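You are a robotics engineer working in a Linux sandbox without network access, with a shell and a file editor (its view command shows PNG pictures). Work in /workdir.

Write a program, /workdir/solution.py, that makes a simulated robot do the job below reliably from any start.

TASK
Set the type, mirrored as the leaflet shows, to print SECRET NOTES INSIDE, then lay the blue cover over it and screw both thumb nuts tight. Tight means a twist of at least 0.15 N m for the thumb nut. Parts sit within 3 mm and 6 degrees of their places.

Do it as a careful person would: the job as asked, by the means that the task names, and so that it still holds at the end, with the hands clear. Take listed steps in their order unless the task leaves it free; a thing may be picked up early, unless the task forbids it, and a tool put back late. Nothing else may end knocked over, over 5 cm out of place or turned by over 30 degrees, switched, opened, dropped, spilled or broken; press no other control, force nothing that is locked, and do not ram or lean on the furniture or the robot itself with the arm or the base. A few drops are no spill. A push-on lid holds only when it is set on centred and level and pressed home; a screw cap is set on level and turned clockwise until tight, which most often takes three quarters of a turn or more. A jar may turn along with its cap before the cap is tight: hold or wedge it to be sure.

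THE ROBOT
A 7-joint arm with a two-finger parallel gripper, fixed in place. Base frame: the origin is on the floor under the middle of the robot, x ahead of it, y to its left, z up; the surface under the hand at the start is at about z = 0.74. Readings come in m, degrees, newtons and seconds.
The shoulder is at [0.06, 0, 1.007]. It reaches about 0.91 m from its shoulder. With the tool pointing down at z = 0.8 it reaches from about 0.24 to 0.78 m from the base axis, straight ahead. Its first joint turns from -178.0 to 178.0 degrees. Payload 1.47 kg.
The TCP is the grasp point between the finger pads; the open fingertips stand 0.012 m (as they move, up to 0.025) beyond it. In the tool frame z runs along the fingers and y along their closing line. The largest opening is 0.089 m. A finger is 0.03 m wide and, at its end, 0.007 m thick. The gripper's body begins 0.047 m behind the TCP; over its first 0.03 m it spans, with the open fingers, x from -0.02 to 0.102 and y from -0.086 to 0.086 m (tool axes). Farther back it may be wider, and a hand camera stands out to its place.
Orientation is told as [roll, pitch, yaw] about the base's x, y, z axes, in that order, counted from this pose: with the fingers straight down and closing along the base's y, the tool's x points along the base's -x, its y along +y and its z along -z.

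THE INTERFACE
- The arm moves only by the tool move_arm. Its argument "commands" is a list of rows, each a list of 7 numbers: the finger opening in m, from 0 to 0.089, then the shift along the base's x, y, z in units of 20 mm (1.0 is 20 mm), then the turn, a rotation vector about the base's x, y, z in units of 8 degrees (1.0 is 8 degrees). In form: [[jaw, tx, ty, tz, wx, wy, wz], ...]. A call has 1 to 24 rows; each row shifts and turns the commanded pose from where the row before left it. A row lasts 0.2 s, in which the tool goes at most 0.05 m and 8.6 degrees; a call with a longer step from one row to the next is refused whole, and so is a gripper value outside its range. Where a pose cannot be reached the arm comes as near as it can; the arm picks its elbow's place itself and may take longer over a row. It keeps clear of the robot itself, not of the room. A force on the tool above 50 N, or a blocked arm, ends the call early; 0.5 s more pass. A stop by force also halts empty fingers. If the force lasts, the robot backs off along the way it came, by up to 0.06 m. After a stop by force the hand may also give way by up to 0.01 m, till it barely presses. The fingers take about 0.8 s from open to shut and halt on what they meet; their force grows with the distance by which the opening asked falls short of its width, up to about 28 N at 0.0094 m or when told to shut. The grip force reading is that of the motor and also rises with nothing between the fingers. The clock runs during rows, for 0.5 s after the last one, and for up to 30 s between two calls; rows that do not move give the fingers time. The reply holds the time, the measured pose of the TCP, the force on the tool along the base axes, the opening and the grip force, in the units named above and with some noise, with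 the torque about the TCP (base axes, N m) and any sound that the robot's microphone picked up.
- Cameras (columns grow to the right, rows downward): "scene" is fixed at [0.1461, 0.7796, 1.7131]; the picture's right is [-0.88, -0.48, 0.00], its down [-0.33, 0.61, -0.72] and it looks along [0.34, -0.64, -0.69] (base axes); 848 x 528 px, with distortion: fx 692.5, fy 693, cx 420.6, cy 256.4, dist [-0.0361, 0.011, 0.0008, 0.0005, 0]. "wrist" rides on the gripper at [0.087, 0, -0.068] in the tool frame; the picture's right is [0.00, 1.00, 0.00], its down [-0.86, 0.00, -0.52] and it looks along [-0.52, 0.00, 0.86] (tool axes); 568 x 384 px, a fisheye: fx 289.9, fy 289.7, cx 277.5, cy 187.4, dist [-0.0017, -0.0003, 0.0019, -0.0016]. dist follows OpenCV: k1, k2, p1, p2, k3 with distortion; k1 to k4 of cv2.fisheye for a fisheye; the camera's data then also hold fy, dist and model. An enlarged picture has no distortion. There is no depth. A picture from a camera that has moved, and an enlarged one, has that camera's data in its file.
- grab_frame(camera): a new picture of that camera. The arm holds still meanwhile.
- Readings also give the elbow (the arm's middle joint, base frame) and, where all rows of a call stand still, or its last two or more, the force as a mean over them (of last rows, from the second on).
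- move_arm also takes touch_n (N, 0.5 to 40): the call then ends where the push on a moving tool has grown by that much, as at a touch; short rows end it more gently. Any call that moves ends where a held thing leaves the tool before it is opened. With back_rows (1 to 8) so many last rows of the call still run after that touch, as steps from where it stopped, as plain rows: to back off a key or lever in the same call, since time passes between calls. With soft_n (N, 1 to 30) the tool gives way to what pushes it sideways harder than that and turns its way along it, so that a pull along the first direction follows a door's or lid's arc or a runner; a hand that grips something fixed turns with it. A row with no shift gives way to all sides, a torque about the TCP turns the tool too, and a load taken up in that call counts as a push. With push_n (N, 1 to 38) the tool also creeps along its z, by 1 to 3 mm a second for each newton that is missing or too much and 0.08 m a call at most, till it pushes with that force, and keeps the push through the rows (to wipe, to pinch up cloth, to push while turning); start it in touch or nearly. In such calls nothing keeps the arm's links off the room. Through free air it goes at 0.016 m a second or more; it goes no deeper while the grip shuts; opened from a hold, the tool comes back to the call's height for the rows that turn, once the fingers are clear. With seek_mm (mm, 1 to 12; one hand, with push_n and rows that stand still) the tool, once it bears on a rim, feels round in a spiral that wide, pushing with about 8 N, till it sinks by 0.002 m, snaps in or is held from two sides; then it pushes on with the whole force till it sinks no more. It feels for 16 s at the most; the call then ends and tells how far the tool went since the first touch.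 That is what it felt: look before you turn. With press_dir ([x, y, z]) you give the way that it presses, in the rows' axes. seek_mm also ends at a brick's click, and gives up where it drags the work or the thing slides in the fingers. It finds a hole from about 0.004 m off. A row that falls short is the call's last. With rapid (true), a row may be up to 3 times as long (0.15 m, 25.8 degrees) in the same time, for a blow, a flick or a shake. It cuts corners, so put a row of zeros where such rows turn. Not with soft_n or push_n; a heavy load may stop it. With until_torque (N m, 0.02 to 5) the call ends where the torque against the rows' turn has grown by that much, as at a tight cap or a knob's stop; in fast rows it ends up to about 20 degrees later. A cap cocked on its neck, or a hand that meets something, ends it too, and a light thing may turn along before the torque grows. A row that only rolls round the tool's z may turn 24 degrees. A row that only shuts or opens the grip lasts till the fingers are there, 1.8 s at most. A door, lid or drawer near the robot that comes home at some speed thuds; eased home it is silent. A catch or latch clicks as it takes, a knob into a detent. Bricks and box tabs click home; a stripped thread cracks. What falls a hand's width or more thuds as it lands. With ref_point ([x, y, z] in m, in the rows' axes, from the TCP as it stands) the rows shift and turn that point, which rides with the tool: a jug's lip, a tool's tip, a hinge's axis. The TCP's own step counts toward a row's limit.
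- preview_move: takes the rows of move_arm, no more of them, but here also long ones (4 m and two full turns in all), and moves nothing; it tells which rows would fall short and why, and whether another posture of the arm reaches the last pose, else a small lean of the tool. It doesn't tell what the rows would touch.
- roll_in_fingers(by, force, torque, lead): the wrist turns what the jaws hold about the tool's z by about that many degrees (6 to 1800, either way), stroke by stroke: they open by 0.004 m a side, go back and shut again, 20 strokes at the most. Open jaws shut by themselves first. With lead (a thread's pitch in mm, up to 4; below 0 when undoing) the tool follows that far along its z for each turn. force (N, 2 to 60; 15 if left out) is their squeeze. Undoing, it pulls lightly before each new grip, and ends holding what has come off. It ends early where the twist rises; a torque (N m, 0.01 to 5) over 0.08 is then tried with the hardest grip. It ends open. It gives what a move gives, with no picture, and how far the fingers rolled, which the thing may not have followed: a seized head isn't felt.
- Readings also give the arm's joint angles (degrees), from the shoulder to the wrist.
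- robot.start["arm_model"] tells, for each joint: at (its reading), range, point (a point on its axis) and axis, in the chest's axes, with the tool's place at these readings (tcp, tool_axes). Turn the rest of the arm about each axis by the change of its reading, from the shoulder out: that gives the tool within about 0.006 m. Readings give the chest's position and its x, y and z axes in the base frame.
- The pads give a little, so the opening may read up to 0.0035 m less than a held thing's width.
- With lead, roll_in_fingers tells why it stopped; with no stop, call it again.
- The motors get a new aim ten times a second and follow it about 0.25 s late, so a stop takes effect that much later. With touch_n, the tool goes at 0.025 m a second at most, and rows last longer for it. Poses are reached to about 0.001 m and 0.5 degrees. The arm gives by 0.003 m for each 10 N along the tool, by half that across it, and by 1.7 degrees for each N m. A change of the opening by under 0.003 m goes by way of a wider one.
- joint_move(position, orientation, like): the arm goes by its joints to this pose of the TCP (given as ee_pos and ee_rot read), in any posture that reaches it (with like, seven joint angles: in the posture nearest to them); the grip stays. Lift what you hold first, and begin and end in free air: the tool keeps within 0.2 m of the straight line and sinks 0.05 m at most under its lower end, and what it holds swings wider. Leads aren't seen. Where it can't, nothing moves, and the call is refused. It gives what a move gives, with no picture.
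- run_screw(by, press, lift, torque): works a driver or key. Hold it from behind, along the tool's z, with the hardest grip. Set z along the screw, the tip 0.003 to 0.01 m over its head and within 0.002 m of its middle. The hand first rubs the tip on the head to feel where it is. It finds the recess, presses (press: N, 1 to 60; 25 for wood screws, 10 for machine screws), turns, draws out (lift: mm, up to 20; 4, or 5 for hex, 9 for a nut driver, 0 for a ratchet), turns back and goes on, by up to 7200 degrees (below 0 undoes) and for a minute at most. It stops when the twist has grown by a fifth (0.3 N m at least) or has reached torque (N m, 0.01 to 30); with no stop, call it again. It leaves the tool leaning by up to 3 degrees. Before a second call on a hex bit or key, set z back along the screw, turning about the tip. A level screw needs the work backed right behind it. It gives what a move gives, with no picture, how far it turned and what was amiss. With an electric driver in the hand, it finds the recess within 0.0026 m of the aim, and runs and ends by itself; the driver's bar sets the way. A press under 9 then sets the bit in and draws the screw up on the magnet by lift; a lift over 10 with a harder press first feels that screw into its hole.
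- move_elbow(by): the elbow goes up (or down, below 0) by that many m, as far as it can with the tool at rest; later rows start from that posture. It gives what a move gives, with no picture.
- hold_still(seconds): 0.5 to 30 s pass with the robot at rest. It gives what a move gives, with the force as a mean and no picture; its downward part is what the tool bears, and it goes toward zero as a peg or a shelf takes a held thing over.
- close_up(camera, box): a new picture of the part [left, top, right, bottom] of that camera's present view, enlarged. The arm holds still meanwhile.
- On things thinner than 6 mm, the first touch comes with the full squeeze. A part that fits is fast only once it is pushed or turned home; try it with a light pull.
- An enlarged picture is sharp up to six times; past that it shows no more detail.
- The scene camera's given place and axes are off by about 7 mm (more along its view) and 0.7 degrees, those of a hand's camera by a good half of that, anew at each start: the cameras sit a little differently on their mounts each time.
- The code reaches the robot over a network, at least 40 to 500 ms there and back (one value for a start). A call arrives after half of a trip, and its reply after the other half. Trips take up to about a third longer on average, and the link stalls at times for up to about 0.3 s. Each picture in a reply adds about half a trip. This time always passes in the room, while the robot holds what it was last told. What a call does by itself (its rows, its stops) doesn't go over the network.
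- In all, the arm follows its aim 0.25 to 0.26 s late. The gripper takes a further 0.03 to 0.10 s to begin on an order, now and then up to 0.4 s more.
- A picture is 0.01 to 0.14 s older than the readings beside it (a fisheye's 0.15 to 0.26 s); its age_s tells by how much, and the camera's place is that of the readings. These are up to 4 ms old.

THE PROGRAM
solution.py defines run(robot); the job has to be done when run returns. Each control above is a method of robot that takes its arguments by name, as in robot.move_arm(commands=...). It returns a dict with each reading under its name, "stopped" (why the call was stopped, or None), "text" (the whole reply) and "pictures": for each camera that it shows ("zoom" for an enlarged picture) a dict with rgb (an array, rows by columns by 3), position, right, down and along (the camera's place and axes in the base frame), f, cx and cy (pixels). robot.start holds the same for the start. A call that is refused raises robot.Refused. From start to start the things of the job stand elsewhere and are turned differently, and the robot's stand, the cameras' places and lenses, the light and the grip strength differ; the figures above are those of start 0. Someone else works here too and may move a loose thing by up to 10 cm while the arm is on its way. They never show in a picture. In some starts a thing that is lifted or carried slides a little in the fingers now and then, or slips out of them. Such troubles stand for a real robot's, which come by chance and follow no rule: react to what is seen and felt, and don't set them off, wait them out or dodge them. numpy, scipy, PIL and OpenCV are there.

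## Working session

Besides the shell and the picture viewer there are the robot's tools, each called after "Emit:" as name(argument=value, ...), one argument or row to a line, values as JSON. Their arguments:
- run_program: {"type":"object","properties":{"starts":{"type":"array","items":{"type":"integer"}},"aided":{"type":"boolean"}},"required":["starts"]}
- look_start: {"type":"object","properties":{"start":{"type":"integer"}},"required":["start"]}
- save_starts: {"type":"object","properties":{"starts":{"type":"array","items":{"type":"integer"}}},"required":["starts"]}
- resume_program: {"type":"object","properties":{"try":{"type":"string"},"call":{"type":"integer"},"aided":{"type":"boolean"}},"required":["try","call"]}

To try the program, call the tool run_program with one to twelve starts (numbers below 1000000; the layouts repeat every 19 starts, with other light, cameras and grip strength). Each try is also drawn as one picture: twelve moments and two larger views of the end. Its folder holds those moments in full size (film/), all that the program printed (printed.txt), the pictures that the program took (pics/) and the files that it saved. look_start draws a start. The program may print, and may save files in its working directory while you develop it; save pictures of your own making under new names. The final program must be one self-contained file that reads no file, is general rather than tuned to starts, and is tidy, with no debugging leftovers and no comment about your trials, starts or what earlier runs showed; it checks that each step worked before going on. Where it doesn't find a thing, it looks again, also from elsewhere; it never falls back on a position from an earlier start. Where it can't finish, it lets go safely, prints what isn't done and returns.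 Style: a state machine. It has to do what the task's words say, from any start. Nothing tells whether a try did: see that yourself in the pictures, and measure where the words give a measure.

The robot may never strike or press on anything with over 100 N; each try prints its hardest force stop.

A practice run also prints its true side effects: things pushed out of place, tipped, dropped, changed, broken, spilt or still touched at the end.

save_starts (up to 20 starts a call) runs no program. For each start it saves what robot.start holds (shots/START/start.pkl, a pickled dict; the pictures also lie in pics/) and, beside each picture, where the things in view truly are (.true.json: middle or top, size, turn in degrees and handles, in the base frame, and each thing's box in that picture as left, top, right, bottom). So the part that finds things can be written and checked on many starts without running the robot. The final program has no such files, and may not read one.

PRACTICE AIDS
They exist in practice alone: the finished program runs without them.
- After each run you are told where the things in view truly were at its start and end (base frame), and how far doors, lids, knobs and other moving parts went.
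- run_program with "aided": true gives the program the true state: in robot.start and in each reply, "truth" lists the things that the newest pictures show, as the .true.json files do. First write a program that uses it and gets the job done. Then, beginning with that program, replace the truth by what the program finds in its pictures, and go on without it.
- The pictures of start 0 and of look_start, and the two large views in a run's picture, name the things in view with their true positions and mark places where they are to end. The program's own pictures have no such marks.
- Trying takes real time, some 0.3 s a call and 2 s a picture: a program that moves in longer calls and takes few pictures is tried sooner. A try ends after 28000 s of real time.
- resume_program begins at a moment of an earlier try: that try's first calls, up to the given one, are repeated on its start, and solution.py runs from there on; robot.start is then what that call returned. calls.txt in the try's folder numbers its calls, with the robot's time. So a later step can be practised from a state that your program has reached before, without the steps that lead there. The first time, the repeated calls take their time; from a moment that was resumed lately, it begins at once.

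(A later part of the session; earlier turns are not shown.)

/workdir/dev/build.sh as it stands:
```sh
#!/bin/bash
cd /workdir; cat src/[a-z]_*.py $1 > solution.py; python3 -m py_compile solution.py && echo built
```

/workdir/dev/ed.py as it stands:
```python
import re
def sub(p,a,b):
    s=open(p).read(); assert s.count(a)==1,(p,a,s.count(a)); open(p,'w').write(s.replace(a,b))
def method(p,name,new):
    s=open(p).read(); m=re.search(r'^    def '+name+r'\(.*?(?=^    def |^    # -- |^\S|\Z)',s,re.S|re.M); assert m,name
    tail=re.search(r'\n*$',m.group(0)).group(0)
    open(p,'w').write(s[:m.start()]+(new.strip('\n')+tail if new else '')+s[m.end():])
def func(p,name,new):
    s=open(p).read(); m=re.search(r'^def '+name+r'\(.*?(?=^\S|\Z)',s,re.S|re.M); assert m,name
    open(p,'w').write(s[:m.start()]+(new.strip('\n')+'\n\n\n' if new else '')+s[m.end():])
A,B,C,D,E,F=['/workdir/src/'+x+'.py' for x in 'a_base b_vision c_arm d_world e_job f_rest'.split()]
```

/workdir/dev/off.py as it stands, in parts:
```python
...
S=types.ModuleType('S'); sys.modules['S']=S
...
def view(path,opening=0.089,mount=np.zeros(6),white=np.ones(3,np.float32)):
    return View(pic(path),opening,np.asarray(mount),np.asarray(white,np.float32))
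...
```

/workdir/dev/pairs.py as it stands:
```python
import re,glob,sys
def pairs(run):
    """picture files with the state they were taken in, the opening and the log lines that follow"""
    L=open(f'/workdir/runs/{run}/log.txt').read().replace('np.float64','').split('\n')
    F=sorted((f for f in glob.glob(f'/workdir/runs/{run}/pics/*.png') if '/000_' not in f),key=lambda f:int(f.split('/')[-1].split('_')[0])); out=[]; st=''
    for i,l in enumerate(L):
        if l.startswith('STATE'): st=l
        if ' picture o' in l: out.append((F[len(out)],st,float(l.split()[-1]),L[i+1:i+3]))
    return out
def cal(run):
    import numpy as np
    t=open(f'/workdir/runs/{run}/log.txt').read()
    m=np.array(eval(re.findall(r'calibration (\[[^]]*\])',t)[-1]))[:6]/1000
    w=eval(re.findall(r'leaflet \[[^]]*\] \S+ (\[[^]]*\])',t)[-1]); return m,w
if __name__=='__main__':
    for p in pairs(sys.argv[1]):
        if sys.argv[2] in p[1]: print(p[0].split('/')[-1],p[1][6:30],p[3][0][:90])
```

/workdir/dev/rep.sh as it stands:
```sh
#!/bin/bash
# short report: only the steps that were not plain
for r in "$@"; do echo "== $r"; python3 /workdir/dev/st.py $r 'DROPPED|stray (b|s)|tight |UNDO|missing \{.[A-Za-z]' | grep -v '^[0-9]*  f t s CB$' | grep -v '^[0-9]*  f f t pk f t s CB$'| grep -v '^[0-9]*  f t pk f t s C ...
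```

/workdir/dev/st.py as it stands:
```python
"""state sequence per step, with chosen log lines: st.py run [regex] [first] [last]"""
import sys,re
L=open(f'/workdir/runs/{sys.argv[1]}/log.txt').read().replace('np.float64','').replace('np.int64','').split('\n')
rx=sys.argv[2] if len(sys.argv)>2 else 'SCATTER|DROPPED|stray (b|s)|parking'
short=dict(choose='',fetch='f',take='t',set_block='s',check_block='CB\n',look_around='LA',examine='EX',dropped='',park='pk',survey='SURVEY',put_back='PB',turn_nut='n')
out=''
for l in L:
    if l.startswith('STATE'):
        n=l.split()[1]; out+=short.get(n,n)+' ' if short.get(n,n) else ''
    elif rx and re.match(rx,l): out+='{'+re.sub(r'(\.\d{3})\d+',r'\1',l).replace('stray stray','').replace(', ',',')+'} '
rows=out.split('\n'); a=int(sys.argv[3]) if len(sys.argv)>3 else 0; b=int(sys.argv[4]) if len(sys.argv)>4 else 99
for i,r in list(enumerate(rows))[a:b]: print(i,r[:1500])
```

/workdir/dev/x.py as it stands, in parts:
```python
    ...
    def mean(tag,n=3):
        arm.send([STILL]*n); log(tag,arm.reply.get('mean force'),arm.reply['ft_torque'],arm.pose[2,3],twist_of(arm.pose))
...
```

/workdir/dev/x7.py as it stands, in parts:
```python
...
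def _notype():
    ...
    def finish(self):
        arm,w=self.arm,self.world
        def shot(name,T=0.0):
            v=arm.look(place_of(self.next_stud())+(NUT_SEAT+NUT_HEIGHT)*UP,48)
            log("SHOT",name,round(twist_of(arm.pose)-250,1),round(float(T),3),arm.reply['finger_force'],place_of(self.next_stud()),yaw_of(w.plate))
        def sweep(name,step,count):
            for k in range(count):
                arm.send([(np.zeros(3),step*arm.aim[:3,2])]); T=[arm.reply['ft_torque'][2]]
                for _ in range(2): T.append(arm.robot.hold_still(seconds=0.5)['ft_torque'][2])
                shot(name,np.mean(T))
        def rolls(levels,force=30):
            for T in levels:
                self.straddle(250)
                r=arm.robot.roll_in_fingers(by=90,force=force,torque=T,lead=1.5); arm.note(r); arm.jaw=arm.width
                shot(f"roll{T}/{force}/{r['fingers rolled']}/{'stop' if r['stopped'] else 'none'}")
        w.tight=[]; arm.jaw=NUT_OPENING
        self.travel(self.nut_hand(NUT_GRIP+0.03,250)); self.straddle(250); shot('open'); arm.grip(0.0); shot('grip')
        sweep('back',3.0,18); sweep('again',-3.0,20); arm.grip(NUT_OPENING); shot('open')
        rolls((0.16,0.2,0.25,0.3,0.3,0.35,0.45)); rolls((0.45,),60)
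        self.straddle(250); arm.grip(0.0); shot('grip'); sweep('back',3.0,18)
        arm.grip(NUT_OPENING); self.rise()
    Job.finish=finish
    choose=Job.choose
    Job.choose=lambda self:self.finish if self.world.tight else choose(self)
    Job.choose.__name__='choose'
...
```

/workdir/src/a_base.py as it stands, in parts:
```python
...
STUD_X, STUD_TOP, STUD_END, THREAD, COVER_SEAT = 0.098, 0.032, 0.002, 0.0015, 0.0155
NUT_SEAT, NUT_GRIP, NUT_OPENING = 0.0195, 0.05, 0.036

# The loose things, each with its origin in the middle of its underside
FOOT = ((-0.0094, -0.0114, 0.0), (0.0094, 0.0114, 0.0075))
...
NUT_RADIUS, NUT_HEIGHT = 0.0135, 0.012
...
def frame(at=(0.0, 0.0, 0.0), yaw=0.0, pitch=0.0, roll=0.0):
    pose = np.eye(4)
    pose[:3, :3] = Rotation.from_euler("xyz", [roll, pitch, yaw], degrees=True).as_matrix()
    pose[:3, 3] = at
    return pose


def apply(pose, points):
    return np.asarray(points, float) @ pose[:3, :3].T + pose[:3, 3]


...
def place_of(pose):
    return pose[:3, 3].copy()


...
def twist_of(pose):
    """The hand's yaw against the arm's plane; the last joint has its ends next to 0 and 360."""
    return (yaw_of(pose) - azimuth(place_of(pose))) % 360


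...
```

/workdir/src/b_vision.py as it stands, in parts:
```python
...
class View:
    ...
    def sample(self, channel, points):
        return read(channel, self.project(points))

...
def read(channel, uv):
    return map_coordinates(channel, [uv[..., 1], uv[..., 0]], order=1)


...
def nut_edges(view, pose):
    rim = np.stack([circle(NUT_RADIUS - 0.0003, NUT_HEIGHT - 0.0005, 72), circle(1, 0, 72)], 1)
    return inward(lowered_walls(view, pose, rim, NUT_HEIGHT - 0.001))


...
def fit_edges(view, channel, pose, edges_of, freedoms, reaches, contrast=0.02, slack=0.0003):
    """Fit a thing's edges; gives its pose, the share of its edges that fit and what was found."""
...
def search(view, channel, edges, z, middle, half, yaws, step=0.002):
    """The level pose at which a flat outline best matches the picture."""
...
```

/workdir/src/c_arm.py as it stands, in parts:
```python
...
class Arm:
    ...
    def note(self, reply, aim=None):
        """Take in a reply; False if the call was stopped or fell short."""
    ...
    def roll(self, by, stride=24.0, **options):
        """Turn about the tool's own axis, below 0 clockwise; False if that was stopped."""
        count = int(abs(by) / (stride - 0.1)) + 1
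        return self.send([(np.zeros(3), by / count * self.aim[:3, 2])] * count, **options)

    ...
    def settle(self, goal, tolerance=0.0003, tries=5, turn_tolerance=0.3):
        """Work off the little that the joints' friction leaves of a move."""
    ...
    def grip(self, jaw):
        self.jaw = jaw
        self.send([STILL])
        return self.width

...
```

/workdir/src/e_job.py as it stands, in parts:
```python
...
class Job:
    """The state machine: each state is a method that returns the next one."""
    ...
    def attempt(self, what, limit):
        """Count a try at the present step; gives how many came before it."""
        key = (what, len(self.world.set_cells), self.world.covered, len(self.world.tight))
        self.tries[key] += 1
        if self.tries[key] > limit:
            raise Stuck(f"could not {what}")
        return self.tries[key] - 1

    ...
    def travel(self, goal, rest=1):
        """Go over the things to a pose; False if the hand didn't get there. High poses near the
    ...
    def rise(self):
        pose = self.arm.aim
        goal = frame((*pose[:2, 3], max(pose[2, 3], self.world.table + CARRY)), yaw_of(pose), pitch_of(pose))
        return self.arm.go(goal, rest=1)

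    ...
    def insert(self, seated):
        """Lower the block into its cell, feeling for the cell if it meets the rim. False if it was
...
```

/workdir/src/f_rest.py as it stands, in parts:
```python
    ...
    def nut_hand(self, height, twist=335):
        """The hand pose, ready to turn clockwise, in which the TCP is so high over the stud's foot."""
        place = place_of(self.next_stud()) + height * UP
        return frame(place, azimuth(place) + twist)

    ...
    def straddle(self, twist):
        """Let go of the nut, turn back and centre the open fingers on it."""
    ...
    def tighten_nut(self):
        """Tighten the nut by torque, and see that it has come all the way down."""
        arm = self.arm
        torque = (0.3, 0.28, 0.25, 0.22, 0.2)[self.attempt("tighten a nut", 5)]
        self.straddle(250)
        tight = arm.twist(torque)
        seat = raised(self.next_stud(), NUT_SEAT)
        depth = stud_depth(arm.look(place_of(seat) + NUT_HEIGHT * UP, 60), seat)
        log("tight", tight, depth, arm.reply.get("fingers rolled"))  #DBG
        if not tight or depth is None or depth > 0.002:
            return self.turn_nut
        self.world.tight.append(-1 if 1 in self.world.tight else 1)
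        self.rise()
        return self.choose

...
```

View /workdir/dev/m.png

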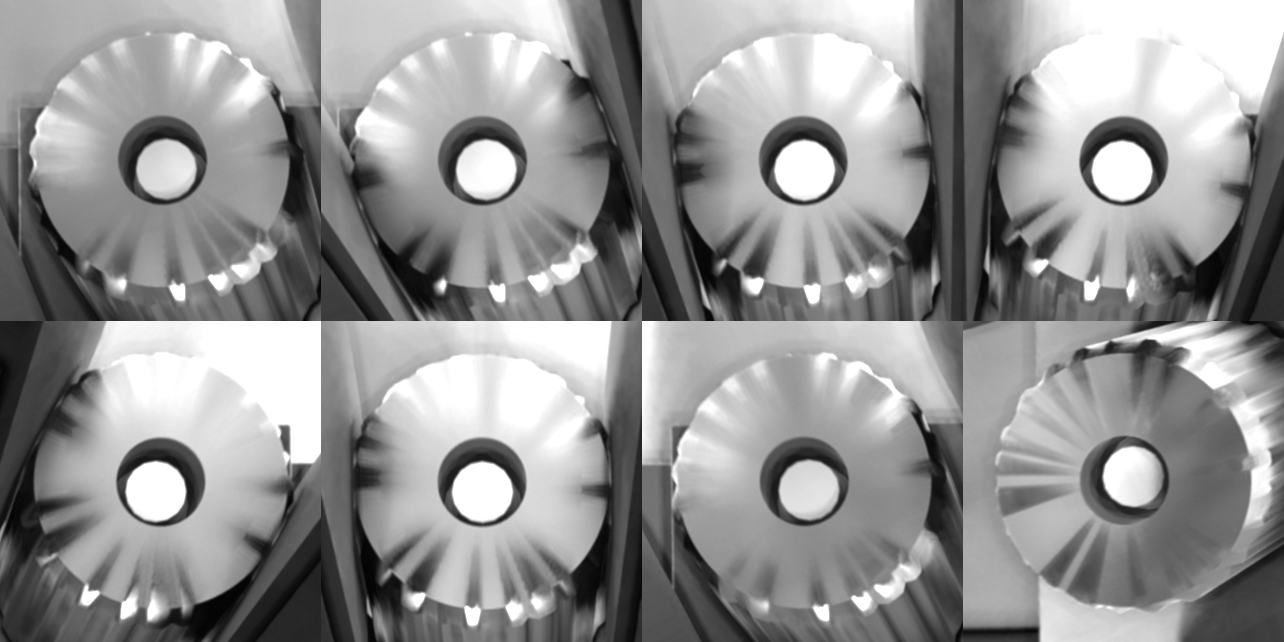

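```bash
cd /workdir && cat > dev/t61.py <<'E'
import sys; sys.path.insert(0,'dev')
from off import *
from pairs import *
S.log=lambda *a:None
for run in sys.argv[1:]:
    m,w=cal(run); P=[p for p in pairs(run) if p[3][0].startswith('SHOT')]; D=[]
    for f,st,op,L in P:
        v=view(f,op,m,w); t=L[0].split(); stud=eval(re.search(r'\[.*\]',L[0]).group(0))
        def far_rim(view, pose):
            e=nut_edges(view,pose); return e[e[:,0,2]>NUT_HEIGHT/2]
        pose,sh,_=fit_edges(v,v.tint/200,frame(np.add(stud,(0,0,NUT_SEAT))),far_rim,(0,1),(0.003,0.0015),0.01,0.0006)
        d=place_of(pose)-v.eye; a=np.arctan2(d[1],d[0])+np.radians(np.arange(-60,60,0.5)); r=np.arange(0.0118,0.0148,0.0001)
        pts=np.stack([np.outer(np.cos(a),r),np.outer(np.sin(a),r),np.full((len(a),len(r)),NUT_HEIGHT-0.0005)],-1)
        p=v.sample(np.clip(v.warmth,0.05,0.35),apply(pose,pts)); rad=p.sum(1); rad-=gaussian_filter1d(rad,20)
        D.append((t[1:5],a,rad*np.hanning(len(a))))
    pw=[(np.mean([abs((rad*np.exp(-1j*k*a)).sum()) for _,a,rad in D]),k) for k in range(12,40)]; N=max(pw)[1]; print(run,'N',N)
    ph=np.unwrap([np.angle((rad*np.exp(-1j*N*a)).sum()) for _,a,rad in D]); th=-np.degrees(ph-ph[0])/N
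    line=''; last=None
    for (t,_,_),x in zip(D,th):
        if t[0]!=last: line+='\n'+t[0]+f' (grip {t[3]}) '; last=t[0]
        line+=f'h{float(t[1]):.0f}/n{x:.1f}/T{float(t[2]):.2f} '
    print(line)
E
python3 dev/t61.py 026_start13 026_start2; grep -h "^tight" runs/026*/log.txt
```

```text
026_start13 N 19

open (grip 0.2) h0/n-0.0/T0.00 
grip (grip 27.7) h0/n-0.3/T0.00 
back (grip 28.1) h3/n-0.2/T0.02 h6/n-0.4/T0.09 h9/n-0.2/T-0.05 h12/n1.0/T-0.18 h14/n1.4/T-0.21 h18/n4.9/T-0.15 h21/n7.6/T-0.10 h24/n10.8/T-0.07 h27/n13.3/T-0.05 h30/n15.9/T-0.04 h33/n19.5/T0.00 h36/n22.5/T0.00 h39/n25.9/T-0.05 h42/n29.1/T-0.01 h45/n32.4/T-0.02 h48/n35.4/T0.01 h51/n39.4/T-0.02 h54/n41.2/T0.03 
again (grip 27.7) h51/n39.9/T-0.01 h48/n35.4/T-0.00 h45/n32.9/T-0.01 h42/n29.7/T0.02 h39/n27.2/T0.01 h36/n24.3/T-0.00 h33/n21.4/T0.02 h30/n18.4/T0.02 h27/n14.9/T0.06 h24/n13.3/T0.06 h21/n10.6/T0.08 h18/n7.6/T0.14 h15/n5.9/T0.16 h12/n4.1/T0.07 h10/n2.7/T0.17 h7/n-0.3/T0.25 h3/n0.2/T0.16 h1/n-0.7/T0.16 h-2/n-0.4/T0.10 h-6/n0.9/T0.05 
open (grip 0.1) h-6/n-1.2/T0.00 
roll0.16/30/0.0/stop (grip 0.0) h-1/n-0.6/T0.00 
roll0.2/30/0.0/stop (grip 0.1) h0/n-0.4/T0.00 
roll0.25/30/15.0/stop (grip 0.0) h-23/n-2.2/T0.00 
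roll0.3/30/90.0/none (grip 0.1) h-90/n-8.9/T0.00 h-90/n-6.4/T0.00 
roll0.35/30/90.0/none (grip 0.0) h-90/n-5.5/T0.00 
roll0.45/30/90.0/none (grip 0.1) h-90/n-3.5/T0.00 
roll0.45/60/90.0/none (grip 0.0) h-90/n-5.2/T0.00 
grip (grip 27.7) h0/n-3.3/T0.00 
back (grip 27.5) h3/n-3.9/T0.04 h6/n-4.0/T-0.06 h8/n-3.0/T-0.17 h12/n-3.2/T-0.20 h15/n-2.7/T-0.17 h18/n-2.4/T-0.19 h20/n-4.6/T-0.10 h24/n-4.7/T-0.07 h27/n-7.3/T-0.09 h30/n-7.8/T-0.05 h33/n-9.2/T-0.01 h36/n-10.1/T0.07 h39/n-9.3/T-0.11 h41/n-9.0/T-0.16 h45/n-6.6/T-0.10 h48/n-3.2/T-0.08 h51/n-0.5/T-0.09 h54/n3.0/T-0.08 
026_start2 N 20

open (grip 0.0) h0/n-0.0/T0.00 
grip (grip 27.2) h0/n-0.8/T0.00 
back (grip 27.3) h3/n-0.2/T-0.13 h6/n-0.2/T-0.05 h9/n-0.4/T0.01 h12/n-0.5/T0.06 h15/n-0.1/T-0.03 h18/n-0.3/T-0.13 h21/n-0.1/T-0.14 h24/n2.6/T-0.10 h27/n6.6/T-0.07 h30/n8.2/T-0.10 h33/n12.3/T-0.09 h36/n15.0/T-0.06 h39/n19.4/T0.01 h42/n21.7/T0.00 h45/n24.0/T0.00 h48/n28.0/T-0.00 h51/n31.6/T-0.01 h54/n35.0/T-0.02 
again (grip 28.1) h51/n31.2/T0.01 h48/n28.1/T-0.01 h45/n25.2/T-0.00 h42/n21.9/T-0.00 h40/n19.6/T0.05 h37/n16.5/T0.04 h33/n13.9/T0.06 h30/n11.6/T0.06 h27/n8.0/T0.09 h25/n5.3/T0.14 h22/n3.2/T0.14 h19/n1.8/T0.13 h16/n0.5/T0.20 h13/n-1.5/T0.29 h10/n-0.9/T0.15 h7/n-1.7/T0.16 h4/n-1.1/T0.17 h1/n-1.9/T0.06 h-2/n-1.5/T0.07 h-6/n0.0/T0.03 
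open (grip 0.1) h-6/n0.9/T0.00 
roll0.16/30/1.0/stop (grip 0.0) h-1/n-1.7/T0.00 
roll0.2/30/2.0/stop (grip 0.1) h-14/n2.0/T0.00 
roll0.25/30/2.0/stop (grip 0.1) h-16/n4.7/T0.00 
roll0.3/30/1.0/stop (grip 0.1) h-17/n2.0/T0.00 h-17/n1.6/T0.00 
roll0.35/30/90.0/none (grip 0.2) h-90/n-1.5/T0.00 
roll0.45/30/90.0/none (grip 0.0) h-90/n-3.1/T0.00 
roll0.45/60/90.0/none (grip 0.1) h-90/n-0.6/T0.00 
grip (grip 27.5) h-0/n-3.4/T0.00 
back (grip 27.6) h2/n-3.8/T-0.06 h5/n-3.2/T-0.07 h9/n-3.6/T0.04 h11/n-3.5/T0.03 h14/n-3.7/T-0.10 h18/n-2.7/T-0.19 h20/n-2.1/T-0.26 h23/n-2.0/T-0.15 h26/n-1.8/T-0.16 h30/n0.1/T-0.09 h32/n4.8/T-0.11 h35/n6.5/T-0.06 h38/n6.6/T0.01 h42/n6.2/T0.04 h44/n6.6/T0.06 h48/n6.6/T0.01 h50/n7.4/T-0.10 h53/n10.2/T-0.13 
tight True 0.0002 11.0
tight True 0.0002 1.0
```

```bash
cd /workdir && python3 - <<'E'
s=open('dev/x7.py').read()
a=s.index("        w.tight=[]; arm.jaw"); b=s.index("    Job.finish=finish")
s=s[:a]+'''        def mark(name):
            self.straddle(250); shot(name); arm.roll(4); shot(name)
        w.tight=[]; arm.jaw=NUT_OPENING
        self.travel(self.nut_hand(NUT_GRIP+0.03,250)); mark('normal')
        def low(h):
            arm.settle(self.nut_hand(h,twist_of(arm.aim)),0.0004,3)
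        for name,h,how in (('roll',0.05,'roll'),('fast',0.05,'fast'),('lowroll',0.0465,'roll'),('lowfast',0.0465,'fast'),('highfast',0.053,'fast')):
            low(h)
            if how=='roll':
                r=arm.robot.roll_in_fingers(by=90,force=60,torque=0.6,lead=1.5); arm.note(r); arm.jaw=arm.width
            else:
                arm.grip(0.0); arm.roll(-96)
            mark(name)
        arm.grip(0.0); sweep('back',3.0,20); sweep('again',-3.0,18)
        arm.grip(NUT_OPENING); self.rise()
'''+s[b:]
open('dev/x7.py','w').write(s)
E
sed -i 's/; N=max(pw)\[1\]/; N=20/' dev/t61.py; dev/build.sh dev/x7.py
```

```text
built
```

Emit:
run_program(
  starts=[3,11],
)

```text
start 3: the program ran to its end; ended at 580 s after 442 calls; force stops 0; side effects: none; picture: runs/027_start3/film.png
truly, at the start (base frame, m): type block middle [0.53, 0.241, 0.756], turned -5.0 degrees; type block middle [0.71, -0.163, 0.756], turned 35.0 degrees; type block middle [0.485, 0.348, 0.756], turned -139.0 degrees; type block middle [0.441, -0.095, 0.756], turned 77.0 degrees; type block middle [0.532, -0.136, 0.756], turned -67.0 degrees; type block middle [0.621, 0.231, 0.756], turned 129.0 degrees; type block middle [0.397, 0.047, 0.756], turned -88.0 degrees; type block middle [0.539, -0.199, 0.756], turned 49.0 degrees; type block middle [0.682, 0.313, 0.756], turned -89.0 degrees; type block middle [0.716, -0.064, 0.756], turned -36.0 degrees; type block middle [0.606, -0.209, 0.756], turned -15.0 degrees; type block middle [0.484, 0.259, 0.756], turned -21.0 degrees; type block middle [0.383, 0.092, 0.756], turned 85.0 degrees; type block middle [0.392, 0.185, 0.756], turned 151.0 degrees; type block middle [0.734, 0.271, 0.756], turned 139.0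 degrees; type block middle [0.594, 0.419, 0.756], turned -147.0 degrees
truly, at the end (base frame, m): type block middle [0.71, -0.163, 0.756], turned 35.0 degrees; type block middle [0.485, 0.348, 0.756], turned -139.0 degrees; type block middle [0.441, -0.095, 0.756], turned 77.0 degrees; type block middle [0.532, -0.136, 0.756], turned -67.0 degrees; type block middle [0.397, 0.047, 0.756], turned -88.0 degrees; type block middle [0.539, -0.199, 0.756], turned 49.0 degrees; type block middle [0.682, 0.313, 0.756], turned -89.0 degrees; type block middle [0.716, -0.064, 0.756], turned -36.0 degrees; type block middle [0.606, -0.209, 0.756], turned -15.0 degrees; type block middle [0.484, 0.259, 0.756], turned -21.0 degrees; type block middle [0.383, 0.092, 0.756], turned 85.0 degrees; type block middle [0.392, 0.185, 0.756], turned 151.0 degrees; type block middle [0.734, 0.271, 0.756], turned 139.0 degrees; type block middle [0.761, 0.129, 0.756], turned -99.0 degrees; slotted cover middle [0.519, 0.08, 0.758], turned -91.0 degrees; thumb nut middle [0.377, 0.38, 0.746], turned -22.0 degrees

start 11: the program ran to its end; ended at 546 s after 405 calls; force stops 0; side effects: none; picture: runs/027_start11/film.png
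truly, at the start (base frame, m): type block middle [0.734, -0.233, 0.756], turned 121.0 degrees; type block middle [0.738, -0.133, 0.756], turned -120.0 degrees; type block middle [0.506, 0.178, 0.756], turned -147.0 degrees; type block middle [0.465, -0.262, 0.756], turned 160.0 degrees; type block middle [0.796, 0.144, 0.756], turned -75.0 degrees; type block middle [0.609, 0.31, 0.756], turned -2.0 degrees; type block middle [0.533, -0.169, 0.756], turned 128.0 degrees; type block middle [0.621, -0.182, 0.756], turned 74.0 degrees; type block middle [0.409, 0.049, 0.756], turned -62.0 degrees; type block middle [0.402, 0.322, 0.756], turned -165.0 degrees; type block middle [0.383, -0.09, 0.756], turned 75.0 degrees; type block middle [0.517, 0.263, 0.756], turned -37.0 degrees; type block middle [0.475, 0.086, 0.756], turned -12.0 degrees; type block middle [0.459, 0.375, 0.756], turned -66.0 degrees; type block middle [0.625, 0.399, 0.756], turned 40.0 degrees; type block middle [0.458, 0.162, 0.756], turned -160.0 degrees
truly, at the end (base frame, m): type block middle [0.734, -0.233, 0.756], turned 121.0 degrees; type block middle [0.738, -0.133, 0.756], turned -120.0 degrees; type block middle [0.506, 0.178, 0.756], turned -147.0 degrees; type block middle [0.465, -0.262, 0.756], turned 160.0 degrees; type block middle [0.796, 0.144, 0.756], turned -75.0 degrees; type block middle [0.609, 0.31, 0.756], turned -2.0 degrees; type block middle [0.533, -0.169, 0.756], turned 128.0 degrees; type block middle [0.621, -0.182, 0.756], turned 74.0 degrees; type block middle [0.409, 0.049, 0.756], turned -62.0 degrees; type block middle [0.402, 0.322, 0.756], turned -165.0 degrees; type block middle [0.383, -0.09, 0.756], turned 75.0 degrees; type block middle [0.517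, 0.263, 0.756], turned -37.0 degrees; type block middle [0.475, 0.086, 0.756], turned -12.0 degrees; type block middle [0.459, 0.375, 0.756], turned -66.0 degrees; type block middle [0.625, 0.399, 0.756], turned 40.0 degrees; type block middle [0.458, 0.162, 0.756], turned -160.0 degrees
```

```bash
cd /workdir; python3 dev/t61.py 027_start3 027_start11; grep -h "^tight" runs/027*/log.txt; grep -h "^SHOT" runs/027_start11/log.txt | awk '{print $2,$NF}' | sed -n '1~2p' | head -12 | tr '\n' ' '
```

```text
027_start3 N 20

normal (grip 0.1) h-0/n-0.0/T0.00 h4/n0.6/T0.00 
roll (grip 0.1) h-0/n-1.3/T0.00 h4/n-0.1/T0.00 
fast (grip 0.0) h-0/n-1.5/T0.00 h4/n-0.6/T0.00 
lowroll (grip 0.1) h-0/n-2.5/T0.00 h4/n-2.3/T0.00 
lowfast (grip 0.0) h0/n-3.3/T0.00 h4/n-0.9/T0.00 
highfast (grip 0.1) h0/n-4.6/T0.00 h4/n-3.2/T0.00 
back (grip 22.5) h6/n-1.5/T-0.18 h10/n-2.0/T-0.09 h13/n-0.6/T-0.10 h16/n2.5/T-0.06 h19/n0.7/T-0.01 h22/n3.5/T0.04 h25/n4.4/T-0.07 h28/n6.1/T-0.14 h31/n6.1/T-0.21 h34/n6.2/T-0.16 h37/n5.9/T-0.11 h40/n5.5/T-0.07 h43/n6.9/T-0.09 h46/n5.9/T-0.04 h49/n5.8/T-0.00 h52/n1.0/T-0.02 h55/n-0.8/T0.03 h58/n3.3/T-0.10 h61/n4.3/T-0.12 h64/n4.9/T-0.12 
again (grip 22.5) h61/n5.6/T0.04 h59/n5.8/T0.11 h56/n3.2/T0.17 h53/n1.0/T0.15 h50/n5.4/T0.13 h46/n5.7/T0.10 h44/n6.0/T0.06 h40/n5.9/T0.05 h38/n5.7/T0.04 h34/n6.5/T0.01 h31/n6.8/T0.02 h28/n6.7/T0.08 h26/n5.9/T0.18 h23/n6.8/T0.21 h20/n2.3/T0.19 h16/n-0.5/T0.13 h13/n-0.7/T0.13 h10/n-1.7/T0.08 
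027_start11 N 20

normal (grip 0.0) h-0/n-0.0/T0.00 h4/n0.3/T0.00 
roll (grip 0.1) h0/n0.3/T0.00 h4/n-0.4/T0.00 
fast (grip 0.0) h-0/n-0.3/T0.00 h4/n-0.7/T0.00 
lowroll (grip 0.0) h-0/n-0.7/T0.00 h4/n-1.2/T0.00 
lowfast (grip 0.1) h0/n-1.4/T0.00 h4/n-1.7/T0.00 
highfast (grip 0.0) h0/n-1.8/T0.00 h4/n-1.8/T0.00 
back (grip 27.8) h6/n-2.2/T-0.16 h9/n-0.9/T-0.25 h12/n-1.5/T-0.13 h15/n-1.7/T-0.13 h18/n-0.3/T-0.11 h21/n1.4/T-0.09 h25/n6.5/T-0.07 h28/n7.3/T-0.04 h31/n7.0/T0.04 h34/n7.7/T0.03 h37/n7.9/T-0.14 h40/n8.7/T-0.22 h42/n10.8/T-0.16 h46/n13.7/T-0.15 h48/n16.6/T-0.07 h52/n20.1/T-0.07 h55/n22.9/T-0.06 h58/n25.5/T-0.04 h61/n28.6/T-0.03 h64/n31.4/T0.00 
again (grip 28.1) h61/n30.1/T0.01 h58/n27.3/T0.02 h55/n24.6/T0.04 h52/n22.2/T0.08 h49/n19.9/T0.05 h46/n18.1/T0.09 h43/n15.5/T0.10 h40/n12.9/T0.18 h38/n11.5/T0.16 h35/n9.9/T0.22 h32/n7.6/T0.18 h29/n8.0/T0.14 h25/n4.4/T0.17 h22/n0.8/T0.13 h19/n1.6/T0.07 h16/n1.2/T0.05 h13/n1.0/T-0.03 h10/n0.3/T-0.06 
tight True 0.0003 80.0
tight False -0.0002 120.0
tight True 0.0002 92.0
normal -91.6031 roll -91.7688 fast -91.791 lowroll -91.8184 lowfast -91.8619 highfast -92.0768 back -92.0768 back -92.0768 back -92.0768 back -92.0768 back -92.0768 back -92.0768 
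```

```bash
cd /workdir && python3 - <<'E'
import sys; sys.path.insert(0,'dev')
from ed import *
sub(F,'''        """Tighten the nut by torque, and see that it has come all the way down."""
        arm = self.arm
        torque = (0.3, 0.28, 0.25, 0.22, 0.2)[self.attempt("tighten a nut", 5)]''','''        """Tighten the nut by torque, and see that it has come all the way down. The first stroke
        asks for all that the fingers can give; where they slip, the next asks for less."""
        arm = self.arm
        torque = TORQUES[self.attempt("tighten a nut", len(TORQUES))]''')
sub(A,'NUT_SEAT, NUT_GRIP, NUT_OPENING = 0.0195, 0.05, 0.036\n','NUT_SEAT, NUT_GRIP, NUT_OPENING = 0.0195, 0.05, 0.036\nTORQUES = (0.4, 0.27, 0.24, 0.22, 0.2, 0.2)\n')
E
dev/build.sh
```

```text
built
```

Emit:
run_program(
  starts=[15,16,17,18],
)

```text
start 15: the program ran to its end; ended at 31 s after 15 calls; force stops 0; side effects: none; picture: runs/028_start15/film.png
truly, at the start (base frame, m): type block middle [0.568, 0.051, 0.756], turned -82.0 degrees; type block middle [0.392, -0.008, 0.756], turned -119.0 degrees; type block middle [0.557, 0.6, 0.756], turned 120.0 degrees; type block middle [0.421, -0.059, 0.756], turned 23.0 degrees; type block middle [0.697, 0.107, 0.756], turned -85.0 degrees; type block middle [0.62, 0.461, 0.756], turned 161.0 degrees; type block middle [0.366, 0.254, 0.756], turned -113.0 degrees; type block middle [0.572, 0.109, 0.756], turned 55.0 degrees; type block middle [0.383, 0.55, 0.756], turned -52.0 degrees; type block middle [0.519, 0.447, 0.756], turned -5.0 degrees; type block middle [0.468, 0.083, 0.756], turned -99.0 degrees; type block middle [0.757, 0.411, 0.756], turned -156.0 degrees; type block middle [0.714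, 0.028, 0.756], turned -170.0 degrees; type block middle [0.571, 0.437, 0.756], turned 96.0 degrees; type block middle [0.412, 0.301, 0.756], turned 43.0 degrees; type block middle [0.73, 0.48, 0.756], turned 58.0 degrees
truly, at the end (base frame, m): type block middle [0.568, 0.051, 0.756], turned -82.0 degrees; type block middle [0.392, -0.008, 0.756], turned -119.0 degrees; type block middle [0.557, 0.6, 0.756], turned 120.0 degrees; type block middle [0.421, -0.059, 0.756], turned 23.0 degrees; type block middle [0.697, 0.107, 0.756], turned -85.0 degrees; type block middle [0.62, 0.461, 0.756], turned 161.0 degrees; type block middle [0.366, 0.254, 0.756], turned -113.0 degrees; type block middle [0.572, 0.109, 0.756], turned 55.0 degrees; type block middle [0.383, 0.55, 0.756], turned -52.0 degrees; type block middle [0.519, 0.447, 0.756], turned -5.0 degrees; type block middle [0.468, 0.083, 0.756], turned -99.0 degrees; type block middle [0.757, 0.411, 0.756], turned -156.0 degrees; type block middle [0.714, 0.028, 0.756], turned -170.0 degrees; type block middle [0.571, 0.437, 0.756], turned 96.0 degrees; type block middle [0.412, 0.301, 0.756], turned 43.0 degrees; type block middle [0.73, 0.48, 0.756], turned 58.0 degrees
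Stopped: it found no way there; nothing moved. Not done: 17 blocks are not set, the cover is not on, 2 thumb nuts are not tight.

start 16: the program ran to its end; ended at 1333 s after 611 calls; force stops 0; side effects: none; picture: runs/028_start16/film.png
truly, at the start (base frame, m): type block middle [0.448, -0.03, 0.756], turned 33.0 degrees; type block middle [0.612, -0.224, 0.756], turned 149.0 degrees; type block middle [0.782, 0.191, 0.756], turned -178.0 degrees; type block middle [0.417, -0.162, 0.756], turned 69.0 degrees; type block middle [0.405, -0.1, 0.756], turned 125.0 degrees; type block middle [0.561, 0.214, 0.756], turned -142.0 degrees; type block middle [0.575, -0.331, 0.756], turned -179.0 degrees; type block middle [0.399, -0.335, 0.756], turned -20.0 degrees; type block middle [0.672, 0.163, 0.756], turned -94.0 degrees; type block middle [0.457, 0.184, 0.756], turned -136.0 degrees; type block middle [0.452, -0.377, 0.756], turned 120.0 degrees; type block middle [0.483, 0.129, 0.756], turned 61.0 degrees; type block middle [0.629, -0.354, 0.756], turned -88.0 degrees; type block middle [0.86, 0.164, 0.756], turned -72.0 degrees; type block middle [0.651, 0.31, 0.756], turned -8.0 degrees; type block middle [0.752, 0.072, 0.756], turned 96.0 degrees
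truly, at the end (base frame, m): type block middle [0.607, -0.125, 0.764], turned -90.0 degrees; type block middle [0.607, -0.103, 0.764], turned -90.0 degrees; type block middle [0.607, -0.081, 0.764], turned -90.0 degrees; type block middle [0.607, -0.059, 0.764], turned -90.0 degrees; type block middle [0.491, -0.071, 0.756], turned -171.0 degrees; type block middle [0.57, -0.07, 0.764], turned -90.0 degrees; type block middle [0.57, -0.114, 0.764], turned 90.0 degrees; type block middle [0.57, -0.092, 0.764], turned 90.0 degrees; type block middle [0.607, -0.015, 0.764], turned -90.0 degrees; type block middle [0.607, -0.037, 0.764], turned -90.0 degrees; type block middle [0.57, -0.026, 0.764], turned -90.0 degrees; type block middle [0.533, -0.125, 0.764], turned -90.0 degrees; type block middle [0.533, -0.103, 0.764], turned 90.0 degrees; type block middle [0.86, 0.164, 0.756], turned -72.0 degrees; type block middle [0.651, 0.31, 0.756], turned -8.0 degrees; type block middle [0.752, 0.072, 0.756], turned 96.0 degrees
Stopped: could not find and reach all that is needed. Not done: 4 blocks are not set, the cover is not on, 2 thumb nuts are not tight.

start 17: the program ran to its end; ended at 1572 s after 825 calls; force stops 0; side effects: none; picture: runs/028_start17/film.png
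truly, at the start (base frame, m): type block middle [0.612, -0.203, 0.756], turned -10.0 degrees; type block middle [0.602, -0.136, 0.756], turned 39.0 degrees; type block middle [0.586, 0.258, 0.756], turned 82.0 degrees; type block middle [0.792, -0.142, 0.756], turned 120.0 degrees; type block middle [0.621, -0.289, 0.756], turned 105.0 degrees; type block middle [0.826, 0.341, 0.756], turned -36.0 degrees; type block middle [0.458, 0.008, 0.756], turned 26.0 degrees; type block middle [0.701, -0.135, 0.756], turned -68.0 degrees; type block middle [0.389, 0.328, 0.756], turned 42.0 degrees; type block middle [0.689, 0.354, 0.756], turned -79.0 degrees; type block middle [0.561, -0.217, 0.756], turned 164.0 degrees; type block middle [0.707, 0.298, 0.756], turned 1.0 degrees; type block middle [0.474, -0.201, 0.756], turned -105.0 degrees; type block middle [0.626, 0.291, 0.756], turned -14.0 degrees; type block middle [0.459, 0.225, 0.756], turned 110.0 degrees; type block middle [0.519, 0.386, 0.756], turned 159.0 degrees
truly, at the end (base frame, m): type block middle [0.532, 0.068, 0.764], turned -91.0 degrees; type block middle [0.607, 0.111, 0.764], turned -91.0 degrees; type block middle [0.606, 0.067, 0.764], turned -91.0 degrees; type block middle [0.607, 0.089, 0.764], turned -91.0 degrees; type block middle [0.57, 0.1, 0.764], turned -91.0 degrees; type block middle [0.569, 0.078, 0.764], turned -91.0 degrees; type block middle [0.569, 0.034, 0.764], turned -91.0 degrees; type block middle [0.569, 0.056, 0.764], turned 89.0 degrees; type block middle [0.607, 0.133, 0.764], turned -91.0 degrees; type block middle [0.533, 0.134, 0.764], turned -91.0 degrees; type block middle [0.57, 0.122, 0.764], turned -91.0 degrees; type block middle [0.533, 0.09,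 0.764], turned 89.0 degrees; type block middle [0.532, 0.046, 0.764], turned 89.0 degrees; type block middle [0.606, 0.023, 0.764], turned -91.0 degrees; type block middle [0.532, 0.024, 0.764], turned -91.0 degrees; type block middle [0.533, 0.112, 0.764], turned -91.0 degrees
The type is set, the cover lies on it and both thumb nuts are tight.

start 18: the program ran to its end; ended at 1512 s after 749 calls; force stops 0; side effects: none; picture: runs/028_start18/film.png
truly, at the start (base frame, m): type block middle [0.693, -0.199, 0.756], turned 158.0 degrees; type block middle [0.535, -0.242, 0.756], turned 41.0 degrees; type block middle [0.579, 0.396, 0.756], turned 113.0 degrees; type block middle [0.435, -0.015, 0.756], turned 101.0 degrees; type block middle [0.813, -0.083, 0.756], turned -18.0 degrees; type block middle [0.747, 0.182, 0.756], turned -131.0 degrees; type block middle [0.427, -0.257, 0.756], turned -117.0 degrees; type block middle [0.618, -0.26, 0.756], turned 159.0 degrees; type block middle [0.42, 0.399, 0.756], turned 76.0 degrees; type block middle [0.646, 0.374, 0.756], turned 27.0 degrees; type block middle [0.464, -0.158, 0.756], turned 96.0 degrees; type block middle [0.616, 0.24, 0.756], turned 41.0 degrees; type block middle [0.767, -0.122, 0.756], turned -90.0 degrees; type block middle [0.672, 0.315, 0.756], turned 89.0 degrees; type block middle [0.753, 0.365, 0.756], turned -89.0 degrees; type block middle [0.414, 0.251, 0.756], turned -103.0 degrees
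truly, at the end (base frame, m): type block middle [0.569, 0.073, 0.764], turned -91.0 degrees; type block middle [0.605, -0.004, 0.764], turned -91.0 degrees; type block middle [0.605, 0.018, 0.764], turned -91.0 degrees; type block middle [0.606, 0.04, 0.764], turned -91.0 degrees; type block middle [0.606, 0.062, 0.764], turned -91.0 degrees; type block middle [0.569, 0.029, 0.764], turned -91.0 degrees; type block middle [0.568, -0.014, 0.764], turned 89.0 degrees; type block middle [0.568, 0.008, 0.764], turned -91.0 degrees; type block middle [0.606, 0.084, 0.764], turned -91.0 degrees; type block middle [0.533, 0.085, 0.764], turned -91.0 degrees; type block middle [0.604, -0.026, 0.764], turned -91.0 degrees; type block middle [0.531, -0.025, 0.764], turned 89.0 degrees; type block middle [0.531, -0.003, 0.764], turned 89.0 degrees; type block middle [0.531, 0.019, 0.764], turned -91.0 degrees; type block middle [0.532, 0.041, 0.764], turned 89.0 degrees; type block middle [0.532, 0.063, 0.764], turned -91.0 degrees
The type is set, the cover lies on it and both thumb nuts are tight.
```

```bash
cd /workdir; dev/rep.sh $(ls runs | grep ^028)
```

```text
== 028_start15
0 locate calibrate 
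== 028_start16
0 locate calibrate SURVEY f t s CB
4  f t s PB {DROPPED E} LA f t s s CB
6  f f t s CB
13  SURVEY SURVEY {missing {'nut': 1}} EX EX EX SURVEY SURVEY {missing {'nut': 1}} EX SURVEY SURVEY 
== 028_start17
0 locate calibrate SURVEY f t LA EX EX f t pk f t s CB
2  f t s s CB
9  f t s s CB
10  f t s s CB
11  f t s PB {DROPPED I} LA EX f t s CB
14  f f t pk f t s PB {DROPPED I} LA f t s CB
17  check_type f t LA EX f t carry_cover lay_cover check_cover f t start_nut thread_nut n n n n n n tighten_nut {tight False 0.000 120.0} n tighten_nut {tight True 0.000 2.0} f t start_nut thread_nut n n n n n n n tighten_nut {tight False -0.0 120.0} n tighten_nut {tight True 0.000 2.0} finish 
== 028_start18
0 locate calibrate SURVEY f t s CB
12  f t LA EX f t pk f t s CB
17  check_type f t carry_cover lay_cover check_cover f t start_nut thread_nut n n n n n n tighten_nut {tight False -0.000 120.0} n tighten_nut {tight True 0.000 49.0} f t start_nut thread_nut n n n n n n n tighten_nut {tight False 0.000 120.0} n tighten_nut {tight True 0.000 11.0} finish 
```

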